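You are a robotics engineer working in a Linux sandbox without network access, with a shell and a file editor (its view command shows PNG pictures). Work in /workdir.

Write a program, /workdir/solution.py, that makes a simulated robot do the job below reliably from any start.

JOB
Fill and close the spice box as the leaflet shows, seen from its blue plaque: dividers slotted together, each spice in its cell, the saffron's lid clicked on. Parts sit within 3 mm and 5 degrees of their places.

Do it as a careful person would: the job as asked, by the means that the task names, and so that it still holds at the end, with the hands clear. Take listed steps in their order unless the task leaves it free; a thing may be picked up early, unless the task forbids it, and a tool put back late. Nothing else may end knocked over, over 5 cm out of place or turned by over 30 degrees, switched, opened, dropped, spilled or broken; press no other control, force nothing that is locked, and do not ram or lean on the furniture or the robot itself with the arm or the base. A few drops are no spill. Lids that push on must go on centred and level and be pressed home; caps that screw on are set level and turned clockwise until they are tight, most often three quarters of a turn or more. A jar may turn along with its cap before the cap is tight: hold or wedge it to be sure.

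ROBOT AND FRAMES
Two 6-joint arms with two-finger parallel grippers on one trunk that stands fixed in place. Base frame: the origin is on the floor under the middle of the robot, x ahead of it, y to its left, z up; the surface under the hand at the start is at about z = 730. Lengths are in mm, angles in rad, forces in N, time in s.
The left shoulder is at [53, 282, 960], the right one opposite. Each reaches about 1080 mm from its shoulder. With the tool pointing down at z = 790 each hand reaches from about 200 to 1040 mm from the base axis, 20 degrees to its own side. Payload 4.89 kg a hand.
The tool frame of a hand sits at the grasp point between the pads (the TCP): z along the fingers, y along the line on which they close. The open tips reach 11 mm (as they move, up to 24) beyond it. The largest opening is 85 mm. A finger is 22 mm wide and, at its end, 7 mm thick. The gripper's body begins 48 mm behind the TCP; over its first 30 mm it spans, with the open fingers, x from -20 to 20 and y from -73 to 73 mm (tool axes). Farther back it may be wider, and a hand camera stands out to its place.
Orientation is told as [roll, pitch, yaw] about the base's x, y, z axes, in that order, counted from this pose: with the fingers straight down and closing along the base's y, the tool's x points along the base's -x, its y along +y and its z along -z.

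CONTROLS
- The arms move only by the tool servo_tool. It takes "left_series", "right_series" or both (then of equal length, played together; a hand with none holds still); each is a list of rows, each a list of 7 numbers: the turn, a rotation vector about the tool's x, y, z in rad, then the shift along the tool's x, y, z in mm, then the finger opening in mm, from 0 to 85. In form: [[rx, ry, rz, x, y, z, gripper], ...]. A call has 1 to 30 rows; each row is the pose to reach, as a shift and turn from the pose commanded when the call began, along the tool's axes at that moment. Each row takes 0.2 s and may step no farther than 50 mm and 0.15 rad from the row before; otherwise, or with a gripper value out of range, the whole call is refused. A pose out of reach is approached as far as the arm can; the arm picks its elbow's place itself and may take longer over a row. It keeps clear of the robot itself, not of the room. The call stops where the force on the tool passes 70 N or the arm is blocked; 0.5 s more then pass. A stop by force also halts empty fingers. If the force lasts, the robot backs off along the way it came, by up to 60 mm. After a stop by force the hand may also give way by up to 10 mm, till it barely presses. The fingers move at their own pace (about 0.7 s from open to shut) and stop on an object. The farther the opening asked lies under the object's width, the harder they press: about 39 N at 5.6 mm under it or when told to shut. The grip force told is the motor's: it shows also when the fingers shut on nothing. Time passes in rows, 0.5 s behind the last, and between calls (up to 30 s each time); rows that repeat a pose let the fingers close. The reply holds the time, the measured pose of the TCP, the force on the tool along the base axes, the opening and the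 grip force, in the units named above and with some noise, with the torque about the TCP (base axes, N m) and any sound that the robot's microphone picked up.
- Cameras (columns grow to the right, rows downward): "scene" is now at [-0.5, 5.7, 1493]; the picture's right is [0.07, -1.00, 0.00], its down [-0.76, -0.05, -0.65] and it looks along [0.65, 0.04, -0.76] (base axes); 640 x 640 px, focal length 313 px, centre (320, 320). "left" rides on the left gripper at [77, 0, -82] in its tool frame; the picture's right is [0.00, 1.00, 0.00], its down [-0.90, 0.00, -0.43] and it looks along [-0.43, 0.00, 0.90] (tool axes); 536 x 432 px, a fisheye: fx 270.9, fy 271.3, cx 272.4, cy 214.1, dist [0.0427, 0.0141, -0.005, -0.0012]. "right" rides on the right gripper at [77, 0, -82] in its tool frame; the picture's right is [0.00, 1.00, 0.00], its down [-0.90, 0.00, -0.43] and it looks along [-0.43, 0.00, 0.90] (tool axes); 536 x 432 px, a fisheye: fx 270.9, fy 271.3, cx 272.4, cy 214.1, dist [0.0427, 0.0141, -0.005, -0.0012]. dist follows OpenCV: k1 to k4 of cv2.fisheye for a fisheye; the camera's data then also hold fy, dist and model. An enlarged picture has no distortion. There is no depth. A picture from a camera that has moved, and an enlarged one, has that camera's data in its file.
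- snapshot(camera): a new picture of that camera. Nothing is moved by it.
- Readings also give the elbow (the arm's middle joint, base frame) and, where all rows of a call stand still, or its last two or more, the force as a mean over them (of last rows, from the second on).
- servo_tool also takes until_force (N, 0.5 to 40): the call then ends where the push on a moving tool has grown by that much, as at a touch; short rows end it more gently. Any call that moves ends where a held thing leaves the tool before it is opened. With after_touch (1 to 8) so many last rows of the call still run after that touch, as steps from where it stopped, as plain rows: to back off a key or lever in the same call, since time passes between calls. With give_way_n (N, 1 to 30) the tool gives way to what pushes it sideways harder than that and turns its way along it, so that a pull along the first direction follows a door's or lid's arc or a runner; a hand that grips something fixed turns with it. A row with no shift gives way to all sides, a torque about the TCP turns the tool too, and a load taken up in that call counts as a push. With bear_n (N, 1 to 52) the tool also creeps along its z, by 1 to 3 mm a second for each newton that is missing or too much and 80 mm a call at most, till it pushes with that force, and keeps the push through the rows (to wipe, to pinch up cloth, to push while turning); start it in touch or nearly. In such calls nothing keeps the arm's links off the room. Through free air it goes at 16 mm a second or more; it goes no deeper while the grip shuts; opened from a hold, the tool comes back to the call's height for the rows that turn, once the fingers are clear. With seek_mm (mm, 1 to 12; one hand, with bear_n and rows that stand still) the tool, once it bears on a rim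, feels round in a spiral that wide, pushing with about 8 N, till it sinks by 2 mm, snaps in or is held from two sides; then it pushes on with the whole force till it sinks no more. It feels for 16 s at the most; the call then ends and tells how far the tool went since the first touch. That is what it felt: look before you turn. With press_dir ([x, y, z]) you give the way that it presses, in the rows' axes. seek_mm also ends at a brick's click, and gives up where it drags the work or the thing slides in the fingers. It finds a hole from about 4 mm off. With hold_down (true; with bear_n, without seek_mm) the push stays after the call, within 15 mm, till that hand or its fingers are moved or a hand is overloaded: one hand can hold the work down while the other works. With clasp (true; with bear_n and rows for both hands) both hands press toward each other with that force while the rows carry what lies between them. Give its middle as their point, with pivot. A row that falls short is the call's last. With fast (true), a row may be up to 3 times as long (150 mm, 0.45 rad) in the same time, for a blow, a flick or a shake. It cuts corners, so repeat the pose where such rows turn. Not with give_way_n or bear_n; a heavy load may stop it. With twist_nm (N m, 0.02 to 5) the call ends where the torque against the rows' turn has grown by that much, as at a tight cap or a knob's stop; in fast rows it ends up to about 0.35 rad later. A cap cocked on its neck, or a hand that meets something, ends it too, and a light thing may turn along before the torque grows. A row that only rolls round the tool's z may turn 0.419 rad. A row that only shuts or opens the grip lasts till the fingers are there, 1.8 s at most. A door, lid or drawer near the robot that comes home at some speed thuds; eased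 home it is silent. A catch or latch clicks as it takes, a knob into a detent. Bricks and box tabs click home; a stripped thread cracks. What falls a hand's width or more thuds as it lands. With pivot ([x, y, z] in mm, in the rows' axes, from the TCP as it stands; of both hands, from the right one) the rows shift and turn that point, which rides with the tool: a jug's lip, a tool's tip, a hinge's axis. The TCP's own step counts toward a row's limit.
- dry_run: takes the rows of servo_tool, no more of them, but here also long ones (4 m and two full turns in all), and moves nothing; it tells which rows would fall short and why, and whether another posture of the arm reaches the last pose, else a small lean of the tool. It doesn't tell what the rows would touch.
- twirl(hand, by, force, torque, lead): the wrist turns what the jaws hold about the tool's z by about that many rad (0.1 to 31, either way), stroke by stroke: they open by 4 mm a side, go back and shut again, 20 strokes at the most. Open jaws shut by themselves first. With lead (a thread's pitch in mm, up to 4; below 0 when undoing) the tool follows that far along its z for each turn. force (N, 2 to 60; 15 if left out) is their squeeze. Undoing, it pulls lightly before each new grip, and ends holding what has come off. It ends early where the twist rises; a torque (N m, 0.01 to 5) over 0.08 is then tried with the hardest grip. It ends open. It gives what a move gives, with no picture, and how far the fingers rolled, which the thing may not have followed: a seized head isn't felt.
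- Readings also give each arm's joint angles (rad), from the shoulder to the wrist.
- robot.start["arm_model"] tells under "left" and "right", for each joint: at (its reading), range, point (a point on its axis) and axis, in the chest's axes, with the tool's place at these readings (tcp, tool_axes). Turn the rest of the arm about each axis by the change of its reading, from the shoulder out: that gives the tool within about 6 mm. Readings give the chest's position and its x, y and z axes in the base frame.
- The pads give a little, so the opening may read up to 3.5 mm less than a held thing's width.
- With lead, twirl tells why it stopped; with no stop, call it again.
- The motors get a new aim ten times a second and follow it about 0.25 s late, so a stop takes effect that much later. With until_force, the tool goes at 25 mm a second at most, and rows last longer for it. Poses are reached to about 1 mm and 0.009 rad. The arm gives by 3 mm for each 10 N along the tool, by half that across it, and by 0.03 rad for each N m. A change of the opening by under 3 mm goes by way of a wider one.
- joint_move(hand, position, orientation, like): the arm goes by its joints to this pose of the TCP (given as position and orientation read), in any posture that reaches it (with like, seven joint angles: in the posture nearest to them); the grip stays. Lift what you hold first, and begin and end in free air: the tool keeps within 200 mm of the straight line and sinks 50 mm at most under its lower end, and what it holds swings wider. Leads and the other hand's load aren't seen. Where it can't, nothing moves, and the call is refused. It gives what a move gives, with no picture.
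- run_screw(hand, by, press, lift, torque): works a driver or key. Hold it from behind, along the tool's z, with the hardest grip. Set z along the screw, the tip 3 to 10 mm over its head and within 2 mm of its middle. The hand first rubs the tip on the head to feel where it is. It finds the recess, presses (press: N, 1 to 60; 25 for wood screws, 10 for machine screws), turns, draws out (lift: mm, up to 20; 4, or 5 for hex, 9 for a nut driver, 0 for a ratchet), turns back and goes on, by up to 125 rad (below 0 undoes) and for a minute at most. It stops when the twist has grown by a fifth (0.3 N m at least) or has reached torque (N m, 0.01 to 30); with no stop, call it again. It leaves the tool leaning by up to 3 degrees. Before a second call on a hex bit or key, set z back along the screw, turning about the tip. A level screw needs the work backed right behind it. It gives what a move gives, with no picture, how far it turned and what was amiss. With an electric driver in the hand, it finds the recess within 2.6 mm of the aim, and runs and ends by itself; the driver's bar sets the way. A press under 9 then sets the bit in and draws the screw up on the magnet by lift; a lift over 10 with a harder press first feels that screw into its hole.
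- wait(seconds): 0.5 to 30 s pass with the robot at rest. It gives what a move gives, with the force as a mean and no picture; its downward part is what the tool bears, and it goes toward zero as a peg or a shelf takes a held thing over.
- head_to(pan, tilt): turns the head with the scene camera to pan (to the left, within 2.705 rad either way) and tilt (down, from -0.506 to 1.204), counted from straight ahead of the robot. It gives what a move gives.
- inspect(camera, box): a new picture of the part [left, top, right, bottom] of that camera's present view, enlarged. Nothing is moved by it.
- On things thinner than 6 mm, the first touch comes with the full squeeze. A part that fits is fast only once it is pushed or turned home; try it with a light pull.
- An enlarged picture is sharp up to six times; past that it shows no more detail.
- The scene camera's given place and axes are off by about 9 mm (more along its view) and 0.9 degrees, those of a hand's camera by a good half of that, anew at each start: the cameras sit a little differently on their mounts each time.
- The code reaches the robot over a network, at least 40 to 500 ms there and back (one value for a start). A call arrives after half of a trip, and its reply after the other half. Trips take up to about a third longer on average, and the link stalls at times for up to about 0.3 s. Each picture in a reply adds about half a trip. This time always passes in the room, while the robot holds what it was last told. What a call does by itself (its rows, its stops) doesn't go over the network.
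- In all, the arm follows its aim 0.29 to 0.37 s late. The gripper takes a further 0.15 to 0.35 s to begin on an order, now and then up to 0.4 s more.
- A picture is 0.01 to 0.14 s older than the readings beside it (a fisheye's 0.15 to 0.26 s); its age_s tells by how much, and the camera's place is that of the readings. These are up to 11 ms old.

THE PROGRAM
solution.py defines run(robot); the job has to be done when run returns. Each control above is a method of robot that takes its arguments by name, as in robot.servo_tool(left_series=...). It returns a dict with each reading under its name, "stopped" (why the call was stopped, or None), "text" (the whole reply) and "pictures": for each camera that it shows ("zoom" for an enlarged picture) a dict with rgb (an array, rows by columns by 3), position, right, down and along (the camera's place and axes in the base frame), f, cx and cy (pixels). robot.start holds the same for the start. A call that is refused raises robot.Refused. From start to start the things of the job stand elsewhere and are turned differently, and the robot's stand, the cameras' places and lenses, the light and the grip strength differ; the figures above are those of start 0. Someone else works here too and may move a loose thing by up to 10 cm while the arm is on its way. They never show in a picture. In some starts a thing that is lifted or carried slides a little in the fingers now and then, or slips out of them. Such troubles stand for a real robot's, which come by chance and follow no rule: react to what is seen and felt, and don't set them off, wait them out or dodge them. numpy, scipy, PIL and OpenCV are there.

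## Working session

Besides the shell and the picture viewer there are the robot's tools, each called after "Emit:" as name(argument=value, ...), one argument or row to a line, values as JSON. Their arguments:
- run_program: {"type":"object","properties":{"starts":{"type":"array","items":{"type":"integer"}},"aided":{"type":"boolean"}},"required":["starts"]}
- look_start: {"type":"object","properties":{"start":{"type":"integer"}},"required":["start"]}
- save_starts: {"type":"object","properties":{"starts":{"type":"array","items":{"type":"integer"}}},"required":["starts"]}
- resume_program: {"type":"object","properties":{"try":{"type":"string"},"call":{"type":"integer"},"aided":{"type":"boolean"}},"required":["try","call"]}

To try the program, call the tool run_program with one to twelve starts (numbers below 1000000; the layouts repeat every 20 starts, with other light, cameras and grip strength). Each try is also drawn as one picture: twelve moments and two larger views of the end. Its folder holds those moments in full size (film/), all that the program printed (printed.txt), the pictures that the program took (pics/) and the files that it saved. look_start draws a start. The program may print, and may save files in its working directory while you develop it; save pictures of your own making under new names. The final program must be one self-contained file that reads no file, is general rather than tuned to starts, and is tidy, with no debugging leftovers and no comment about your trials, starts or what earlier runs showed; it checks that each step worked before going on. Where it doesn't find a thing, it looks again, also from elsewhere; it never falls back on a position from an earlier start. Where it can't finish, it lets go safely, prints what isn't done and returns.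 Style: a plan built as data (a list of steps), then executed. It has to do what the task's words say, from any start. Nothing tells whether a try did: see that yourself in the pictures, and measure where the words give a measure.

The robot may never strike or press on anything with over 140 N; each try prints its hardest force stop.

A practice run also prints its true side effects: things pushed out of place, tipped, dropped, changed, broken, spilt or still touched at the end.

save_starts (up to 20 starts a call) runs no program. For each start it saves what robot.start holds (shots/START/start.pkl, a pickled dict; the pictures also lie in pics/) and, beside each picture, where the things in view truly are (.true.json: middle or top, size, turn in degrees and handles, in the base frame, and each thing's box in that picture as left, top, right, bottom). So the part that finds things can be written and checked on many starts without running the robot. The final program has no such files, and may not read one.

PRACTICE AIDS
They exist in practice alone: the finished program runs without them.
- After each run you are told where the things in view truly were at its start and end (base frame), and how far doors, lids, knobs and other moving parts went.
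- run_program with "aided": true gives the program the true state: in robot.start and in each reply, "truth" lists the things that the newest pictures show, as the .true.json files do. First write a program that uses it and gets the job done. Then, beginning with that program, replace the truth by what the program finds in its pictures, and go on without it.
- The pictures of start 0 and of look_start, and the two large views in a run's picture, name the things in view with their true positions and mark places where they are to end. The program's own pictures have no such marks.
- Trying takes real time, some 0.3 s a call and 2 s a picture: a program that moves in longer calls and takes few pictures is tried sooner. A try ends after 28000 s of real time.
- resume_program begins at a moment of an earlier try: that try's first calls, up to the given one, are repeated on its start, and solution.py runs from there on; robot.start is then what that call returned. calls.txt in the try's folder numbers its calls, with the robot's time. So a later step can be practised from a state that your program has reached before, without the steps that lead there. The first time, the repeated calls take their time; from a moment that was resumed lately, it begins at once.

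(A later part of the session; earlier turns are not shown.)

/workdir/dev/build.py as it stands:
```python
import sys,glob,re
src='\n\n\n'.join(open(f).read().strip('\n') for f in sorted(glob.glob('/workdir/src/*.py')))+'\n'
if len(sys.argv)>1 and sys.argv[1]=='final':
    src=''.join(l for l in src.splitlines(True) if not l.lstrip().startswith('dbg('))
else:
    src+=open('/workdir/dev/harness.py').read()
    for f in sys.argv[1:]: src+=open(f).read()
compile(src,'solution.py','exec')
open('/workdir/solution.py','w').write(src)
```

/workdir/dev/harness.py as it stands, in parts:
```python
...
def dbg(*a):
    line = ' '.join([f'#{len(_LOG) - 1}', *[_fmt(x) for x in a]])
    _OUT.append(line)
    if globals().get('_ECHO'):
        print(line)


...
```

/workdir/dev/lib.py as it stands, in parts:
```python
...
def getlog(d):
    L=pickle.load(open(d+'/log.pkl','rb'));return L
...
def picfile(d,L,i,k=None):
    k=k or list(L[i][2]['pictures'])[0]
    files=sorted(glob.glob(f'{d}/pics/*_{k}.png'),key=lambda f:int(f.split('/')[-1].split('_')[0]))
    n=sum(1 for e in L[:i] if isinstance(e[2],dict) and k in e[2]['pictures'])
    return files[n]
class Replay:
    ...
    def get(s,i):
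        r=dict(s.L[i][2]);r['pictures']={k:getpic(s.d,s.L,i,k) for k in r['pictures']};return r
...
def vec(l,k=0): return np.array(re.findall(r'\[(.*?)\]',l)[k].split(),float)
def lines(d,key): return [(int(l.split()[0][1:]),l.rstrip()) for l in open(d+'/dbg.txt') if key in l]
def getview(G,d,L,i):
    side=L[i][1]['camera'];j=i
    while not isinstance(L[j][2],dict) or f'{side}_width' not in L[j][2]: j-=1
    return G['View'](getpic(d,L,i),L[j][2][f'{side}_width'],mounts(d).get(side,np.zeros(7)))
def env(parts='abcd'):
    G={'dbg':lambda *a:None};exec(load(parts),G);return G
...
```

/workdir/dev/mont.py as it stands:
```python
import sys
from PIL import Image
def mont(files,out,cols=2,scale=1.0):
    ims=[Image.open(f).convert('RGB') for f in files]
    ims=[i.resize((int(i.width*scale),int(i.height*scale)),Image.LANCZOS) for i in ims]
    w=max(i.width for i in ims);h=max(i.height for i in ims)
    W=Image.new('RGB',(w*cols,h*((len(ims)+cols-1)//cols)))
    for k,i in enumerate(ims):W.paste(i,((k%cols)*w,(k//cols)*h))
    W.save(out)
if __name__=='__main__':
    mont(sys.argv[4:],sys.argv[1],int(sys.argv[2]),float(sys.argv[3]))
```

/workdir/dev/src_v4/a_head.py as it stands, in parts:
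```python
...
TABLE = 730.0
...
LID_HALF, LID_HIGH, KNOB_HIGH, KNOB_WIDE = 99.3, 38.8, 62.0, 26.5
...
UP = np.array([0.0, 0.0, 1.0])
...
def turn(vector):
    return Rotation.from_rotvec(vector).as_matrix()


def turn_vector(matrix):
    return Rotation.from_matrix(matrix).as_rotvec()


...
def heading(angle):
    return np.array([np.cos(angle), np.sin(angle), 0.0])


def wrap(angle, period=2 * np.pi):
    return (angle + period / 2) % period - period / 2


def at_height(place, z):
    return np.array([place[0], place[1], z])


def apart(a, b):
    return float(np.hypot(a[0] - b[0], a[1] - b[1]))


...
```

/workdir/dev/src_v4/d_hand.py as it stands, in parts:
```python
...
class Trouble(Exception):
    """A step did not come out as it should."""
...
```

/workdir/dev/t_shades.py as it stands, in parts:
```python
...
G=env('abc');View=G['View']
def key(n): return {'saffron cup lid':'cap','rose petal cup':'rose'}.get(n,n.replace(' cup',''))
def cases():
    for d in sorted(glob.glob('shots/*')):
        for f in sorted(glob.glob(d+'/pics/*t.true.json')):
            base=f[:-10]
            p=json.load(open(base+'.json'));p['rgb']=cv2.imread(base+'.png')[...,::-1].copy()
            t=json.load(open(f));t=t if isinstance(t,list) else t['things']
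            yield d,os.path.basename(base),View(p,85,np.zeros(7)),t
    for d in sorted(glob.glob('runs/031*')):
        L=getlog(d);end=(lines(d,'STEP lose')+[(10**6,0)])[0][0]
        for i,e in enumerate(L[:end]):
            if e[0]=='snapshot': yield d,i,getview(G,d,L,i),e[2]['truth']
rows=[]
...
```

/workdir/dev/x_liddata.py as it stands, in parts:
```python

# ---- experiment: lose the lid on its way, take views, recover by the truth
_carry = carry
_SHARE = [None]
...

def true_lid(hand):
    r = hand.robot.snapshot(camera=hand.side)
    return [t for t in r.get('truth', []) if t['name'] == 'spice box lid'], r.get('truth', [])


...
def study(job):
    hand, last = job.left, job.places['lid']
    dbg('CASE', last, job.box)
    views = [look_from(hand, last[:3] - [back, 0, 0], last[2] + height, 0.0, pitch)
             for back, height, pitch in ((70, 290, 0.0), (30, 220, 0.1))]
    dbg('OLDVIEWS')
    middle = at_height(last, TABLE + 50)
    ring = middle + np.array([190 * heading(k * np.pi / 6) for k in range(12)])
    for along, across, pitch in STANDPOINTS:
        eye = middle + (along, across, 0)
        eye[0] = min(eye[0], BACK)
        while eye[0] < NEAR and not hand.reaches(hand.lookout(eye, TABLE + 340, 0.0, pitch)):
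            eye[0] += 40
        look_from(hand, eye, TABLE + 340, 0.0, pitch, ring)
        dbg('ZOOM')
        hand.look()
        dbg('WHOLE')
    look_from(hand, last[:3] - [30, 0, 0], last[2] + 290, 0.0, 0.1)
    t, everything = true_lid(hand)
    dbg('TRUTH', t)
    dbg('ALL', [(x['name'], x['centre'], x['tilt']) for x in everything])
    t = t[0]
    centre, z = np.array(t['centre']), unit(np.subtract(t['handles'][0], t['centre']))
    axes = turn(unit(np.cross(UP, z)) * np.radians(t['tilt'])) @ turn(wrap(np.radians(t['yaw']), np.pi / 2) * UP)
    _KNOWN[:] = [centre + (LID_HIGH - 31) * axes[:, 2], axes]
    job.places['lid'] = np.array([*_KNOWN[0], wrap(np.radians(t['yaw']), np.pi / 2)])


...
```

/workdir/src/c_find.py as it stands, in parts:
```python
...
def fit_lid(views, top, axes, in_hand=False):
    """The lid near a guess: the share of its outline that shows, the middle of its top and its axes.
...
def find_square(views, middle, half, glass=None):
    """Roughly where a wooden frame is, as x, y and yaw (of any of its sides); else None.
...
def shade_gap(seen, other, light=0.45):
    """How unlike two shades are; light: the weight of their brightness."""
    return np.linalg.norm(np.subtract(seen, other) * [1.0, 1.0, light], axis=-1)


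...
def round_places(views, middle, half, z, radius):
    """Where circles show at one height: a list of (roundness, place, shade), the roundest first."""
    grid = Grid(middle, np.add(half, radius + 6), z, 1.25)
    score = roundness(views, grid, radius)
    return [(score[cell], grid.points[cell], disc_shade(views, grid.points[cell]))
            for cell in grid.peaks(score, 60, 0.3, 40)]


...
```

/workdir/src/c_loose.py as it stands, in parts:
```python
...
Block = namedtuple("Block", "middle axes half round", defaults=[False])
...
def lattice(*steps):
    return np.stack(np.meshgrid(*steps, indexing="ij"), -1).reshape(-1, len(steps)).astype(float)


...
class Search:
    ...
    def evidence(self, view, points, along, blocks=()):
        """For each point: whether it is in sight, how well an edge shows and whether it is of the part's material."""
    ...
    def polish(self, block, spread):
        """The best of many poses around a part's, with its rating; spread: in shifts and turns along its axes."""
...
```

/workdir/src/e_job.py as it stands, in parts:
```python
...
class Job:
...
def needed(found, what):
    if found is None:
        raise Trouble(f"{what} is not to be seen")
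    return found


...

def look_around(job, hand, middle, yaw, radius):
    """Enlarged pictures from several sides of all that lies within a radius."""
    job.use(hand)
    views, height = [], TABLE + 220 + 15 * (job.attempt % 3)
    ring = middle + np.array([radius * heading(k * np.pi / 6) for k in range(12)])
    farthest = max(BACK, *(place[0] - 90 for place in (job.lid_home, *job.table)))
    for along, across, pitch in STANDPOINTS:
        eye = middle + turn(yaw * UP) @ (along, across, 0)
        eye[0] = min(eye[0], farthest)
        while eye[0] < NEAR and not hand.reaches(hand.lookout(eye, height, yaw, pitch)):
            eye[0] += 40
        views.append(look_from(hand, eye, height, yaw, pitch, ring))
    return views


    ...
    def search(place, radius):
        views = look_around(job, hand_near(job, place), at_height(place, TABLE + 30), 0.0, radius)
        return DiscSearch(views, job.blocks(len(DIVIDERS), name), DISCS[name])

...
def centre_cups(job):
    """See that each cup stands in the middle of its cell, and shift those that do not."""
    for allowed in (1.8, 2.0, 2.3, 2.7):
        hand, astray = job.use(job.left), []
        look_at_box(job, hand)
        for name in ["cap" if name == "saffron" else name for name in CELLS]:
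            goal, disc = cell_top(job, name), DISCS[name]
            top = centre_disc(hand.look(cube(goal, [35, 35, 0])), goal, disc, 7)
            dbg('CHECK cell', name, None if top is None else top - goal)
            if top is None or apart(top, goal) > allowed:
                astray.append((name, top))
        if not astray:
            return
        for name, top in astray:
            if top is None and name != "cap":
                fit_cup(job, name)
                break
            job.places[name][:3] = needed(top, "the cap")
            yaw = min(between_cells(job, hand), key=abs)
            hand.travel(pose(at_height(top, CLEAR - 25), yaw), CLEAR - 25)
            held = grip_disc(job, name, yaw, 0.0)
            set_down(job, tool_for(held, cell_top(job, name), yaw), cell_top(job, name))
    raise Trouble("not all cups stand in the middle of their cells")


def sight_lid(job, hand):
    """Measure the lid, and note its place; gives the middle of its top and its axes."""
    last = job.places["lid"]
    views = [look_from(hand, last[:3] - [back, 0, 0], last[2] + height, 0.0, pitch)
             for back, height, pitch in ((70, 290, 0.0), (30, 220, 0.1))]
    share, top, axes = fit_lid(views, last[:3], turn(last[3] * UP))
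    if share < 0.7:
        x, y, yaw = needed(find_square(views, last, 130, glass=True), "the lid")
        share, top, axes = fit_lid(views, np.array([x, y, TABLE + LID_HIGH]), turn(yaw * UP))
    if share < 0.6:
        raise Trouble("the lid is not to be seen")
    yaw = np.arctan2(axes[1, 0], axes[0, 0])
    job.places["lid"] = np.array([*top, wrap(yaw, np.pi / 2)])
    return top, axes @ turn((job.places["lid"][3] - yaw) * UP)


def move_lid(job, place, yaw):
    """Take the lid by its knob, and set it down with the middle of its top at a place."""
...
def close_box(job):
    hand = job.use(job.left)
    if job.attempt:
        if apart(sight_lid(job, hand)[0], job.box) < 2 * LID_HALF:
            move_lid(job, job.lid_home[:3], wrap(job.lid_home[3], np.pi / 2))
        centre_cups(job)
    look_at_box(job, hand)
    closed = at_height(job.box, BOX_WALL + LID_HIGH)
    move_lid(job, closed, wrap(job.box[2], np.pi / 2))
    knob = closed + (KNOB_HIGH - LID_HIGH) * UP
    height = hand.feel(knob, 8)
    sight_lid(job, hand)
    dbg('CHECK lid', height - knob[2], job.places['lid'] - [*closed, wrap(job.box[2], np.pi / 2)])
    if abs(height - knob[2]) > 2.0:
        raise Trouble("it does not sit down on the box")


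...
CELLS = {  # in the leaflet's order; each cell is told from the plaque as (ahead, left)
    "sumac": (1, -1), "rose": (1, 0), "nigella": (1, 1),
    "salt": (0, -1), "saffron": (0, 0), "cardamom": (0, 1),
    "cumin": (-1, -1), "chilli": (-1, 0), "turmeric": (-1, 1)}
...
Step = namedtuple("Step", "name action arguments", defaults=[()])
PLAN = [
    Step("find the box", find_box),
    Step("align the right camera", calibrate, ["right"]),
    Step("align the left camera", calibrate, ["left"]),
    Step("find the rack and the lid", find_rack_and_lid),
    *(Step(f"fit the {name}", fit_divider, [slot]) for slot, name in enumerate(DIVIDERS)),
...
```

```bash
cd /workdir && cat > dev/lidcases.py <<'EOF'
import sys,ast; sys.path.insert(0,'/workdir/dev')
from lib import *
def cases(G,pattern='runs/031_start10[01256]'):
    for d in sorted(glob.glob(pattern)):
        L=getlog(d);C=lines(d,' CASE ');T=lines(d,' TRUTH ');Z=[i for i,_ in lines(d,' ZOOM')];W=[i for i,_ in lines(d,' WHOLE')];O=[i for i,_ in lines(d,'OLDVIEWS')]
        for (i,c),(j,t),o in zip(C,T,O):
            t=ast.literal_eval(t.split('TRUTH ')[1])
            z=G['unit'](np.subtract(t['handles'][0],t['centre']))
            axes=G['turn'](G['unit'](np.cross(G['UP'],z))*np.radians(t['tilt']))@G['turn'](G['wrap'](np.radians(t['yaw']),np.pi/2)*G['UP'])
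            yield dict(d=d,L=L,last=vec(c,0),box=vec(c,1),top=np.array(t['centre'])+7.8*axes[:,2],axes=axes,tilt=t['tilt'],
                       old=[k for k in range(i,o+1) if L[k][0]=='snapshot'],zoom=[k for k in Z if i<k<j],whole=[k for k in W if i<k<j])
EOF
python3 - <<'EOF'
import sys; sys.path.insert(0,'/workdir/dev')
from lidcases import *
from mont import mont
G=env('abc');C=list(cases(G))
f=[]
for k in (2,9,20):
    c=C[k];f+=[picfile(c['d'],c['L'],i) for i in (c['old'][0],c['whole'][0],c['zoom'][2],c['zoom'][4])]
print([cv2.imread(x).shape for x in f])
mont(f,'/workdir/tmp/m.png',4,0.8)
EOF
```

```text
[(432, 536, 3), (432, 536, 3), (536, 536, 3), (536, 536, 3), (432, 536, 3), (432, 536, 3), (536, 536, 3), (536, 536, 3), (432, 536, 3), (432, 536, 3), (536, 536, 3), (536, 536, 3)]
```

View /workdir/tmp/m.png

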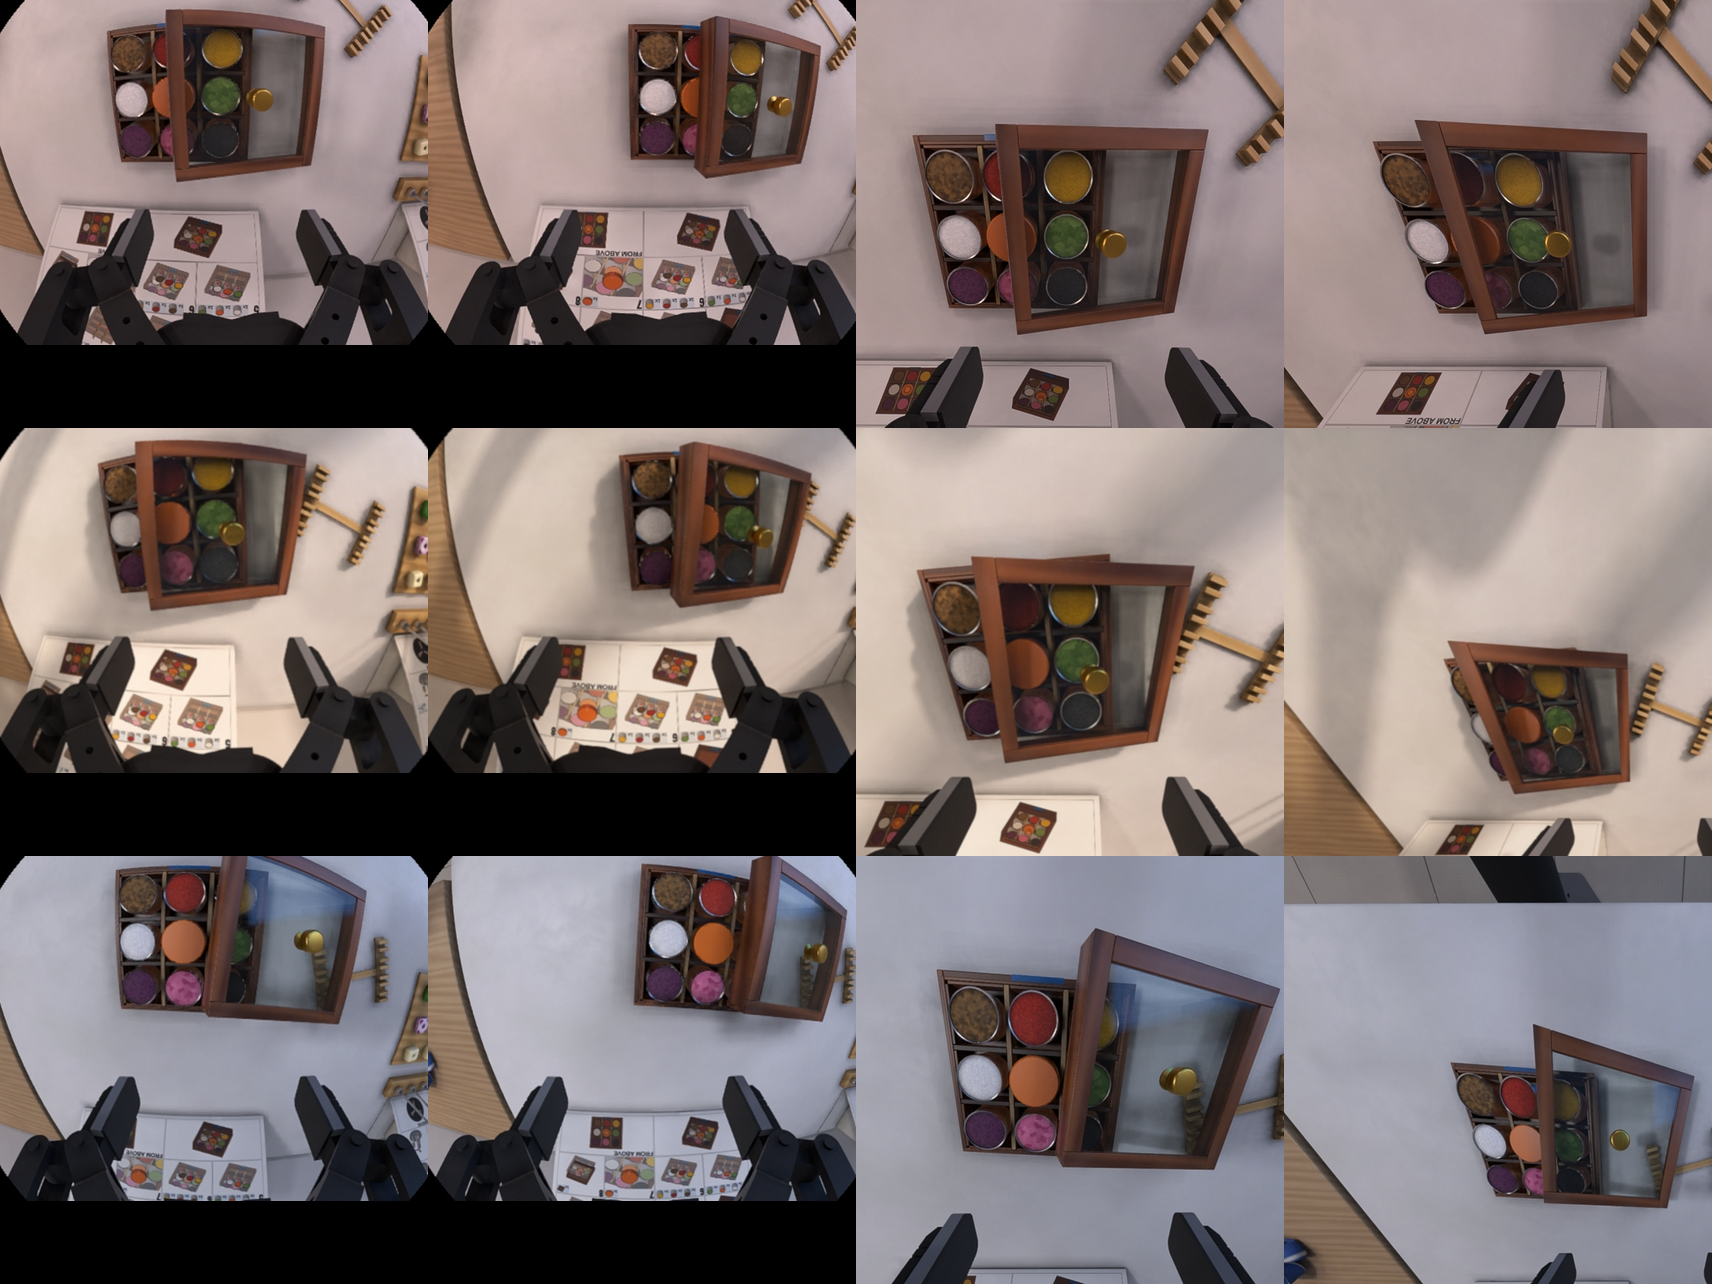

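```bash
cd /workdir && cat > tmp/t5.py <<'EOF'
import sys,time; sys.path.insert(0,'/workdir/dev')
from lidcases import *
G=env('abc');globals().update({k:v for k,v in G.items() if k not in('dbg','cases')})
for n,c in enumerate(cases(G)):
    d,L=c['d'],c['L'];old=[getview(G,d,L,i) for i in c['old']];Z=[getview(G,d,L,i) for i in c['zoom']]
    last=c['last'];s1,top,axes=fit_lid(old,last[:3],turn(last[3]*UP));e1=np.linalg.norm(top-c['top'])
    q=find_square(old,last,130,glass=True);s2=e2=-1
    if q is not None:
        s2,top,axes=fit_lid(old,np.array([q[0],q[1],TABLE+LID_HIGH]),turn(q[2]*UP));e2=np.linalg.norm(top-c['top'])
    knob=c['top']+23.2*c['axes'][:,2];t=time.time()
    R=[r for z in TABLE+KNOB_HIGH+np.arange(0,61,6) for r in round_places(Z,last,140,z,KNOB_WIDE/2)]
    R.sort(key=lambda r:-r[0])
    good=[r for r in R if np.linalg.norm(r[1]-knob)<7];bad=[r for r in R if apart(r[1],knob)>15]
    print(n,c['tilt'],f'old {s1:.2f} {e1:.0f} | {s2:.2f} {e2:.0f} |',good and (round(good[0][0],2),good[0][1]-knob,good[0][2]),'bad',bad and (round(bad[0][0],2),bad[0][2]),round(time.time()-t,1))
EOF
python3 tmp/t5.py | sed 's/np.float64//g; s/array//g; s/, dtype=float32//g'
```

```text
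0 4 old 0.05 93 | 0.96 1 | ((0.82), ([ 0.03,  1.21, -1.92]), ([ 0.23,  0.79, -0.75])) bad ((0.34), ([-0.2 ,  0.56, -0.7 ])) 1.4
1 4 old 0.11 97 | 0.71 1 | ((0.82), ([ 0.05,  0.4 , -1.92]), ([ 0.21,  0.77, -0.77])) bad ((0.39), ([ 0.63, -0.28, -0.33])) 1.4
2 14 old 0.04 78 | -1.00 -1 | ((0.67), ([ 1.66,  0.35, -1.08]), ([ 0.18,  0.67, -0.8 ])) bad ((0.36), ([0.02, 0.01, 0.02])) 1.4
3 3 old 0.20 61 | -1.00 -1 | ((0.75), ([ 0.64,  1.29, -1.96]), ([ 0.21,  0.76, -0.86])) bad ((0.4), ([ 0.22,  0.93, -0.57])) 1.4
4 4 old 0.06 93 | 0.75 1 | ((0.82), ([ 1.12,  0.05, -1.92]), ([ 0.2 ,  0.73, -0.75])) bad ((0.38), ([ 0.62, -0.27, -0.31])) 1.4
5 16 old 0.18 81 | -1.00 -1 | ((0.73), ([ 0.27, -1.42, -0.8 ]), ([ 0.1 ,  0.58, -0.61])) bad ((0.37), ([ 0.38,  0.19, -1.22])) 1.4
6 4 old 0.17 101 | 0.86 1 | ((0.53), ([-1.06, -0.43, -1.92]), ([ 0.11,  0.59, -0.97])) bad ((0.38), ([ 0.25,  1.34, -0.49])) 1.5
7 15 old 0.04 80 | 0.31 24 | ((0.6), ([-0.22, -1.16, -2.94]), ([ 0.1 ,  0.51, -0.89])) bad ((0.37), ([ 0.58, -0.24, -0.52])) 1.8
8 12 old 0.04 65 | -1.00 -1 | ((0.57), ([-0.17, -0.25, -4.32]), ([ 0.1 ,  0.56, -1.03])) bad ((0.36), ([ 0.01,  0.01, -0.02])) 1.8
9 16 old 0.69 1 | -1.00 -1 | ((0.64), ([-0.53, -1.46, -1.8 ]), ([ 0.1 ,  0.62, -1.11])) bad ((0.39), ([ 0.23,  1.09, -0.93])) 1.8
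10 4 old 0.04 117 | 0.75 1 | ((0.65), ([ 0.83,  0.17, -1.92]), ([ 0.13,  0.53, -0.53])) bad ((0.38), ([ 0.26,  1.33, -0.48])) 1.8
11 15 old 0.10 91 | 0.39 24 | ((0.58), ([-0.76, -1.74, -2.94]), ([ 0.09,  0.52, -0.91])) bad ((0.39), ([0.  , 0.01, 0.06])) 1.7
12 4 old 0.30 74 | 0.93 1 | ((0.76), ([ 0.9 ,  2.1 , -3.92]), ([ 0.19,  0.68, -0.65])) bad [] 1.8
13 4 old 0.08 124 | 0.45 2 | ((0.77), ([-0.82,  0.91, -2.92]), ([ 0.17,  0.69, -0.57])) bad ((0.34), ([-0.22,  0.56, -0.7 ])) 1.7
14 17 old 0.06 104 | 0.47 16 | ((0.68), ([-0.95, -0.31, -1.65]), ([ 0.16,  0.63, -0.88])) bad ((0.37), ([ 0.59, -0.24, -0.32])) 1.4
15 15 old 0.08 71 | -1.00 -1 | ((0.63), ([-0.22, -0.14, -3.94]), ([ 0.17,  0.62, -0.67])) bad ((0.38), ([ 0.02,  0.02, -0.05])) 1.4
16 4 old 0.02 120 | 0.88 1 | ((0.78), ([ 0.21,  0.21, -1.92]), ([ 0.18,  0.71, -0.57])) bad ((0.34), ([ 0.26,  1.26, -0.45])) 1.4
17 16 old 0.09 83 | 0.93 1 | ((0.69), ([-0.49, -0.06, -0.8 ]), ([ 0.16,  0.64, -0.92])) bad ((0.37), ([ 0.6 , -0.24, -0.31])) 1.4
18 4 old 0.03 54 | 0.99 1 | ((0.65), ([ 0.4 , -1.45, -1.92]), ([ 0.19,  0.7 , -0.77])) bad ((0.32), ([ 0.29,  1.12, -0.32])) 1.4
19 4 old 0.17 111 | 0.88 2 | ((0.76), ([-0.8 ,  1.02, -3.92]), ([ 0.13,  0.66, -0.41])) bad ((0.38), ([ 0.61, -0.26, -0.26])) 1.4
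20 16 old 0.04 110 | 0.56 28 | ((0.68), ([ 0.09, -3.25, -1.8 ]), ([ 0.11,  0.56, -0.84])) bad ((0.37), ([ 0.6 , -0.28, -0.44])) 1.9
21 13 old 0.08 72 | -1.00 -1 | ((0.63), ([-0.23, -1.13, -4.21]), ([ 0.13,  0.63, -0.86])) bad ((0.37), ([ 0.22,  1.04, -0.56])) 2.0
22 4 old 0.08 64 | 1.00 1 | ((0.7), ([-0.38, -0.09, -1.92]), ([ 0.16,  0.64, -0.59])) bad ((0.36), ([-0.22,  0.58, -0.59])) 2.1
23 6 old 0.07 104 | -1.00 -1 | ((0.73), ([ 0.33, -1.17, -1.83]), ([ 0.17,  0.69, -0.8 ])) bad ((0.38), ([-0.24,  0.54, -0.58])) 2.1
24 0 old 0.44 43 | 0.95 0 | ((0.69), ([0.71, 0.69, 0.  ]), ([ 0.22,  0.78, -0.6 ])) bad ((0.36), ([ 0.64, -0.25, -0.24])) 2.1
25 4 old 0.05 115 | 0.94 1 | ((0.73), ([ 1.08,  1.79, -3.92]), ([ 0.19,  0.77, -0.58])) bad ((0.4), ([ 0.61, -0.29, -0.19])) 2.1
26 11 old 0.07 89 | -1.00 -1 | ((0.7), ([ 1.41,  0.25, -3.43]), ([ 0.1 ,  0.57, -0.72])) bad ((0.42), ([ 0.02, -0.01, -0.12])) 2.1
27 15 old 0.05 70 | -1.00 -1 | ((0.68), ([ 2.16,  0.19, -2.94]), ([ 0.1 ,  0.61, -0.82])) bad ((0.37), ([ 0.25,  0.34, -0.95])) 2.3
28 4 old 0.05 103 | 0.91 2 | ((0.7), ([ 2.21,  0.58, -3.92]), ([ 0.21,  0.77, -0.51])) bad ((0.41), ([ 0.6 , -0.29, -0.19])) 2.1
29 14 old 0.07 118 | 0.38 30 | ((0.72), ([ 2.86,  0.15, -0.08]), ([ 0.06,  0.57, -0.5 ])) bad ((0.41), ([ 0.63, -0.3 , -0.42])) 2.0
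```

```bash
cd /workdir && cat > src/c_tilted.py <<'EOF'
# ---------------------------------------------------------------- finding a fallen lid

BRASS = (0.15, 0.65, -0.75)
FRAME_EDGES = np.moveaxis([  # the outer and inner edges of the lid's top as points and tangents, from the knob
    (half * heading(angle) + step * heading(angle + np.pi / 2) + (LID_HIGH - KNOB_HIGH + 2) * UP,
     heading(angle + np.pi / 2))
    for half, angle, step in lattice((LID_HALF, 82.3), np.arange(4) * np.pi / 2, np.linspace(-75, 75, 7))], 1, 0)


class LidSearch(Search):
    """The lid is found by its knob, and its turn and lean by the edges of its frame."""

    def __init__(self, views):
        super().__init__(views, [], lambda red, yellow, light: red > yellow, blur=1.5)

    def rate(self, knobs, axes, blocks=()):
        points, along = np.einsum("nij,kpj->knpi", axes, FRAME_EDGES)
        seen, edge, _ = sum(self.evidence(view, points + knobs[:, None], along) for view in self.views).sum(-1)
        return edge / (seen + 20)

    def find(self, place, reach):
        """The middle of the lid's top and its axes, however it leans; None if no knob shows within reach."""
        knobs = [(score, knob) for z in TABLE + KNOB_HIGH + np.arange(-2, 62, 4)
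                 for score, knob, seen in round_places(self.views, place, reach, z, KNOB_WIDE / 2)
                 if score > 0.45 and shade_gap(seen, BRASS) < 0.3]
        if not knobs:
            return None
        knob, leans = max(knobs, key=lambda pair: pair[0])[1], np.arange(-0.36, 0.37, 0.06)
        axes = (turn(lattice(leans, leans, [0]))[:, None] @ turn(lattice([0], [0], np.arange(0, np.pi / 2, 0.04))))
        axes = axes.reshape(-1, 3, 3)
        likeliest = np.argsort(-self.rate(np.tile(knob, (len(axes), 1)), axes))[:6]
        rating, lid = max((self.polish(Block(knob, axes[k], np.zeros(3)), (1.5, 1.5, 1.5, 0.03, 0.03, 0.02))
                           for k in likeliest), key=lambda pair: pair[0])
        dbg('   knob', knob, rating)
        return lid.middle + (LID_HIGH - KNOB_HIGH + 2) * lid.axes[:, 2], lid.axes
EOF
cat > tmp/t6.py <<'EOF'
import sys,time; sys.path.insert(0,'/workdir/dev')
from lidcases import *
G=env('abc');globals().update({k:v for k,v in G.items() if k not in('dbg','cases')})
out=[];G['dbg']=lambda *a: out.append(a)
def err(top,axes,c):
    r=turn_vector(c['axes'].T@axes@turn(-np.round(turn_vector(c['axes'].T@axes)[2]/(np.pi/2))*np.pi/2*UP))
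    return top-c['top'],np.degrees(r)
for n,c in enumerate(cases(G)):
    d,L=c['d'],c['L'];Z=[getview(G,d,L,i) for i in c['zoom']];t=time.time()
    f=LidSearch(Z).find(c['last'],150);t=time.time()-t
    if f is None: print(n,'none');continue
    rating=out[-1][-1]
    i=lines(d,'REFIT')[n%6][0];V=[getview(G,d,L,k) for k in range(i-3,i+1) if L[k][0]=='snapshot'][-2:]
    s,top,axes=fit_lid(V,*f)
    print(n,c['tilt'],f'{rating:.2f}',*err(*f,c),f'| {s:.2f}',*err(top,axes,c),round(t,1))
EOF
python3 tmp/t6.py
```

```text
0 4 0.76 [ 0.53  1.5  -0.68] [-0.19  0.67  0.25] | 0.98 [ 0.08  0.74 -0.6 ] [-0.31  0.54  0.26] 4.1
1 4 0.76 [ 1.08  1.03 -1.25] [0.11 0.23 0.27] | 0.74 [ 0.91  0.62 -0.58] [-0.06  0.5   0.33] 4.0
2 14 0.76 [ 1.35  0.8  -0.08] [-0.29  0.02 -0.46] | 0.88 [ 0.89  0.54 -0.6 ] [-0.19  0.06 -0.41] 3.1
3 3 0.76 [ 1.05  0.74 -0.61] [0.29 0.02 0.15] | 0.80 [ 0.98  0.42 -0.05] [0.05 0.17 0.15] 3.4
4 4 0.76 [ 1.61  0.95 -0.04] [-0.12  0.81  0.06] | 0.75 [ 1.08  0.28 -0.48] [ 0.06  0.57 -0.14] 3.8
5 16 0.75 [0.53 0.73 0.17] [ 0.09 -0.75  0.13] | 0.76 [ 0.6   0.02 -0.31] [ 0.34 -0.1   0.17] 4.0
6 4 0.78 [ 0.2   0.35 -0.5 ] [-0.75 -1.12  0.29] | 0.98 [-0.25 -0.42 -0.36] [-0.45 -1.35  0.28] 4.2
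7 15 0.74 [-0.59 -0.04 -0.18] [0.16 1.04 0.54] | 0.71 [-0.52 -0.55 -0.24] [0.42 0.9  0.5 ] 4.0
8 12 0.72 [-0.7  -0.86  0.35] [-0.36  0.59 -0.24] | 0.73 [-0.79 -0.81  0.03] [-0.24  0.69 -0.26] 3.9
9 16 0.67 [-1.04 -0.34 -0.34] [ 0.36 -0.54  0.4 ] | 0.67 [-0.93 -1.03 -0.17] [0.4  0.21 0.75] 4.1
10 4 0.78 [-0.18  0.51 -0.87] [1.45 1.99 0.12] | 0.79 [-0.33 -0.02 -0.4 ] [1.14 2.35 0.16] 4.3
11 15 0.74 [-0.21 -0.55  0.55] [0.23 0.74 0.65] | 0.78 [-0.36 -0.88 -0.2 ] [0.4  0.6  0.44] 4.7
12 4 0.73 [0.58 0.61 0.48] [-2.04  1.06  0.81] | 0.95 [0.22 0.46 0.15] [-1.99  0.76  0.74] 4.0
13 4 0.77 [-0.94  0.7  -0.04] [-0.52 -0.72  0.63] | 0.94 [-0.32  0.67 -0.41] [-0.6  -0.54  0.71] 4.1
14 17 0.72 [-0.23  0.97 -0.19] [ 0.46 -1.1   0.38] | 0.71 [-0.05  0.71 -0.19] [ 0.43 -1.21  0.25] 4.2
15 15 0.73 [ 0.15  0.72 -0.04] [-0.71  1.26  1.64] | 0.78 [-0.2   0.58  0.3 ] [-0.65  0.97  1.74] 4.3
16 4 0.76 [-0.16  0.72 -0.13] [ 0.92 -0.62 -0.27] | 0.95 [ 0.31  0.59 -0.6 ] [ 0.73 -0.56 -0.22] 4.5
17 16 0.70 [-0.2   1.19  0.05] [ 0.1  -0.19  0.18] | 0.72 [-0.09  0.78 -0.36] [ 0.21 -0.38  0.47] 4.6
18 4 0.76 [ 0.02 -1.28 -0.89] [ 0.07  2.1  -0.02] | 1.00 [-0.61 -1.31 -0.68] [-0.51  1.43  0.02] 4.3
19 4 0.79 [-0.19 -0.98 -0.02] [-0.1  -1.79  0.32] | 0.76 [-0.26 -1.09  0.07] [-0.42 -1.4   0.35] 4.6
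20 16 0.75 [-0.12 -0.81 -0.03] [ 0.78 -0.45 -1.23] | 0.85 [-0.14 -1.42 -0.1 ] [ 0.89 -0.49 -1.26] 4.6
21 13 0.72 [-0.43 -1.06 -0.67] [ 0.33  1.19 -0.5 ] | 0.73 [-0.6  -1.4  -0.34] [ 0.7   0.88 -0.41] 4.5
22 4 0.77 [ 0.68 -0.14 -0.93] [0.41 0.15 0.47] | 1.00 [-0.25 -0.63 -0.72] [ 0.51 -0.42  0.27] 5.0
23 6 0.72 [ 0.7  -1.2  -0.32] [-0.06  1.03 -0.11] | 0.69 [-0.11 -0.89 -0.44] [-0.03  0.44 -0.39] 4.6
24 0 0.79 [0.35 0.51 0.06] [ 0.28 -0.14 -0.63] | 0.94 [0.11 0.4  0.05] [-0.01 -0.07 -0.57] 4.4
25 4 0.76 [ 1.03  1.1  -0.32] [0.5  0.37 0.26] | 0.85 [0.59 0.77 0.26] [ 0.18 -0.18  0.07] 4.4
26 11 0.72 [ 1.31  1.53 -0.59] [-0.03  0.64  0.22] | 0.83 [ 1.04  0.99 -0.1 ] [-0.32  0.6   0.41] 4.6
27 15 0.72 [ 1.16  0.91 -0.62] [-0.89  1.22  0.77] | 0.85 [ 0.63  0.59 -0.29] [-0.83  0.97  0.79] 4.3
28 4 0.77 [2.06 1.13 0.25] [ 0.05  0.25 -0.42] | 0.90 [1.23 0.8  0.41] [ 0.09 -0.21 -0.59] 4.3
29 14 0.73 [1.66 0.87 0.97] [-0.5   0.19  1.24] | 0.77 [1.05 0.34 0.6 ] [-0.26  0.33  0.91] 4.2
```

```bash
cd /workdir && python3 - <<'EOF'
p='src/e_job.py';s=open(p).read()
def rep(a,b):
    global s
    assert s.count(a)==1,a
    s=s.replace(a,b)
rep('''def look_around(job, hand, middle, yaw, radius):''','''def look_around(job, hand, middle, yaw, radius, over=220):''')
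rep('''TABLE + 220 + 15 * (job.attempt % 3)''','''TABLE + over + 15 * (job.attempt % 3)''')
rep('''def sight_lid(job, hand):
''','''def seek_lid(job, hand):
    """Find the lid wherever it has fallen; gives the middle of its top and its axes."""
    for spot in (job.places["lid"], job.box, job.lid_home):
        found = LidSearch(look_around(job, hand, at_height(spot, TABLE + 50), 0.0, 190, 325)).find(spot, 160)
        if found is not None:
            return found
    raise Trouble("the lid is not to be seen")


def sight_lid(job, hand):
''')
rep('''    if share < 0.7:
        x, y, yaw = needed(find_square(views, last, 130, glass=True), "the lid")
        share, top, axes = fit_lid(views, np.array([x, y, TABLE + LID_HIGH]), turn(yaw * UP))
    if share < 0.6:
        raise Trouble("the lid is not to be seen")
''','''    rough = find_square(views, last, 130, glass=True) if share < 0.7 else None
    if rough is not None:
        share, top, axes = fit_lid(views, at_height(rough, TABLE + LID_HIGH), turn(rough[2] * UP))
    if share < 0.7:
        top, axes = seek_lid(job, hand)
''')
rep('''        if apart(sight_lid(job, hand)[0], job.box) < 2 * LID_HALF:
            move_lid(job, job.lid_home[:3], wrap(job.lid_home[3], np.pi / 2))
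''','''        lies_on_box = sight_lid(job, hand)[0][2] > TABLE + LID_HIGH + 15
        if lies_on_box:
            move_lid(job, job.lid_home[:3], wrap(job.lid_home[3], np.pi / 2))
''')
open(p,'w').write(s)
EOF
grep -h "   lid \[" runs/02[6-9]*/dbg.txt runs/031*/dbg.txt | awk '{print $NF}' | sort -n | uniq -c | head -40 | tr '\n' ';'; echo
cat > tmp/t7.py <<'EOF'
import sys,ast; sys.path.insert(0,'/workdir/dev')
from lib import *
G=env('abcde');CELLS=G['CELLS']
def key(n): return {'saffron cup lid':'cap','rose petal cup':'rose'}.get(n,n.replace(' cup',''))
E=[]
for d in sorted(glob.glob('runs/031_start10[01256]')):
    L=getlog(d)
    for i,l in lines(d,'CHECK cell'):
        name=l.split()[3]
        if 'None' in l: print(l); continue
        j=i
        while not any(x['name']=='spice box' for x in L[j][2].get('truth',[])) or L[j][0]!='snapshot': j-=1
        T=L[j][2]['truth'];box=[x for x in T if x['name']=='spice box'][0];cup=[x for x in T if key(x['name'])==name]
        div=np.array([x['centre'][:2] for x in T if 'divider' in x['name']])
        if not cup or len(div)!=4: continue
        yaw=vec(lines(d,' CASE ')[0][1],1)[2];A=G['turn'](yaw*G['UP'])[:2,:2]
        true=np.array(cup[0]['centre'][:2])-div.mean(0)-A@(59.1*np.array(CELLS.get(name,(0,0))))
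        E.append((*true,*vec(l)[:2],*(div.mean(0)-box['centre'][:2])))
E=np.array(E);print(len(E),'true',np.percentile(np.hypot(*E[:,:2].T),[50,90,99,100]),'meas',np.percentile(np.hypot(*E[:,2:4].T),[50,90,99,100]),'diff',(E[:,:2]-E[:,2:4]).std(0),(E[:,:2]-E[:,2:4]).mean(0),np.percentile(np.hypot(*(E[:,:2]-E[:,2:4]).T),[50,90,99,100]))
EOF
python3 tmp/t7.py; grep -h "CHECK cell" runs/02[36]*/dbg.txt runs/031*/dbg.txt | python3 -c "
import sys,re,numpy as np
v=np.array([np.hypot(*map(float,re.search(r'\[(.*?)\]',l).group(1).split()[:2])) for l in sys.stdin if '[' in l]);print(len(v),[(t,round((v>t).mean(),3)) for t in (1.2,1.4,1.6,1.8,2.0,2.5,3)])"
```

```text
      1 0.67;      1 0.69;      2 0.71;      1 0.72;      3 0.73;      1 0.74;      1 0.75;      3 0.76;      2 0.77;      4 0.78;      2 0.79;      1 0.80;      1 0.83;      3 0.85;      1 0.87;      1 0.88;      1 0.89;      1 0.90;      2 0.91;      6 0.92;      8 0.93;      9 0.94;      7 0.95;      5 0.96;      7 0.97;      7 0.98;      8 0.99;     60 1.00;
459 true [0.93 2.09 3.35 4.88] meas [0.94 1.64 3.16 4.74] diff [0.39 0.5 ] [-0.5  -0.35] [0.81 1.23 1.78 1.9 ]
792 [(1.2, np.float64(0.348)), (1.4, np.float64(0.196)), (1.6, np.float64(0.13)), (1.8, np.float64(0.053)), (2.0, np.float64(0.037)), (2.5, np.float64(0.021)), (3, np.float64(0.008))]
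```

```bash
cd /workdir && cat >> tmp/t7.py <<'EOF'
print('div-box',E[:,4:].mean(0))
R={}
for d in sorted(glob.glob('runs/031_start10[01256]')):
    L=getlog(d);rows=[]
    for i,l in lines(d,'CHECK cell'):
        name=l.split()[3]
        j=i
        while L[j][0]!='snapshot': j-=1
        T=L[j][2]['truth'];box=[x for x in T if x['name']=='spice box'][0];cup=[x for x in T if key(x['name'])==name]
        div=np.array([x['centre'][:2] for x in T if 'divider' in x['name']])
        sq=vec([q for k,q in lines(d,'   square [') if k<=i][-1])
        goal=vec([q for k,q in lines(d,'   centre [') if k<=i][-1],0)
        rows.append((*(goal[:2]+vec(l)[:2]-cup[0]['centre'][:2]),*(sq[:2]-box['centre'][:2]),*(sq[:2]-div.mean(0))))
    rows=np.array(rows);print(d,'cup meas-true, box meas-true, box meas-div',rows.mean(0),rows.std(0))
EOF
python3 tmp/t7.py
```

```text
459 true [0.93 2.09 3.35 4.88] meas [0.94 1.64 3.16 4.74] diff [0.39 0.5 ] [-0.5  -0.35] [0.81 1.23 1.78 1.9 ]
div-box [ 0.75 -0.  ]
runs/031_start100 cup meas-true, box meas-true, box meas-div [0.96 1.02 1.47 0.9  0.47 0.94] [0.42 0.34 0.15 0.14 0.15 0.14]
runs/031_start101 cup meas-true, box meas-true, box meas-div [-0.08  0.19  0.32 -0.26 -0.68 -0.26] [0.37 0.42 0.08 0.14 0.08 0.14]
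runs/031_start102 cup meas-true, box meas-true, box meas-div [ 0.16  1.23  0.32  0.5  -0.28  1.05] [0.43 0.49 0.09 0.19 0.21 0.38]
runs/031_start105 cup meas-true, box meas-true, box meas-div [-0.06 -0.29  0.18 -1.06 -0.4  -0.51] [0.29 0.4  0.09 0.17 0.17 0.21]
runs/031_start106 cup meas-true, box meas-true, box meas-div [1.03 1.42 0.89 1.73 0.39 0.48] [0.38 0.27 0.13 0.08 0.13 0.08]
```

```bash
cd /workdir && sed -i 's/for allowed in (1.8, 2.0, 2.3, 2.7):/for allowed in (1.6, 1.9, 2.3, 2.7):/' src/e_job.py && python3 - <<'EOF'
s=open('dev/x_liddata.py').read()
s=s[:s.index('def true_lid')].replace('lose the lid on its way, take views, recover by the truth','lose the lid once on its way')
s+='''def arm(job):
    _SHARE[0] = np.random.default_rng(int(job.box[0] * 1000)).uniform(0.62, 1.0)


PLAN.insert(-1, Step('arm', arm))
ATTEMPTS = 4
'''
open('dev/x_lid2.py','w').write(s)
EOF
python3 dev/build.py dev/x_lid2.py
```

```text
(no output)
```

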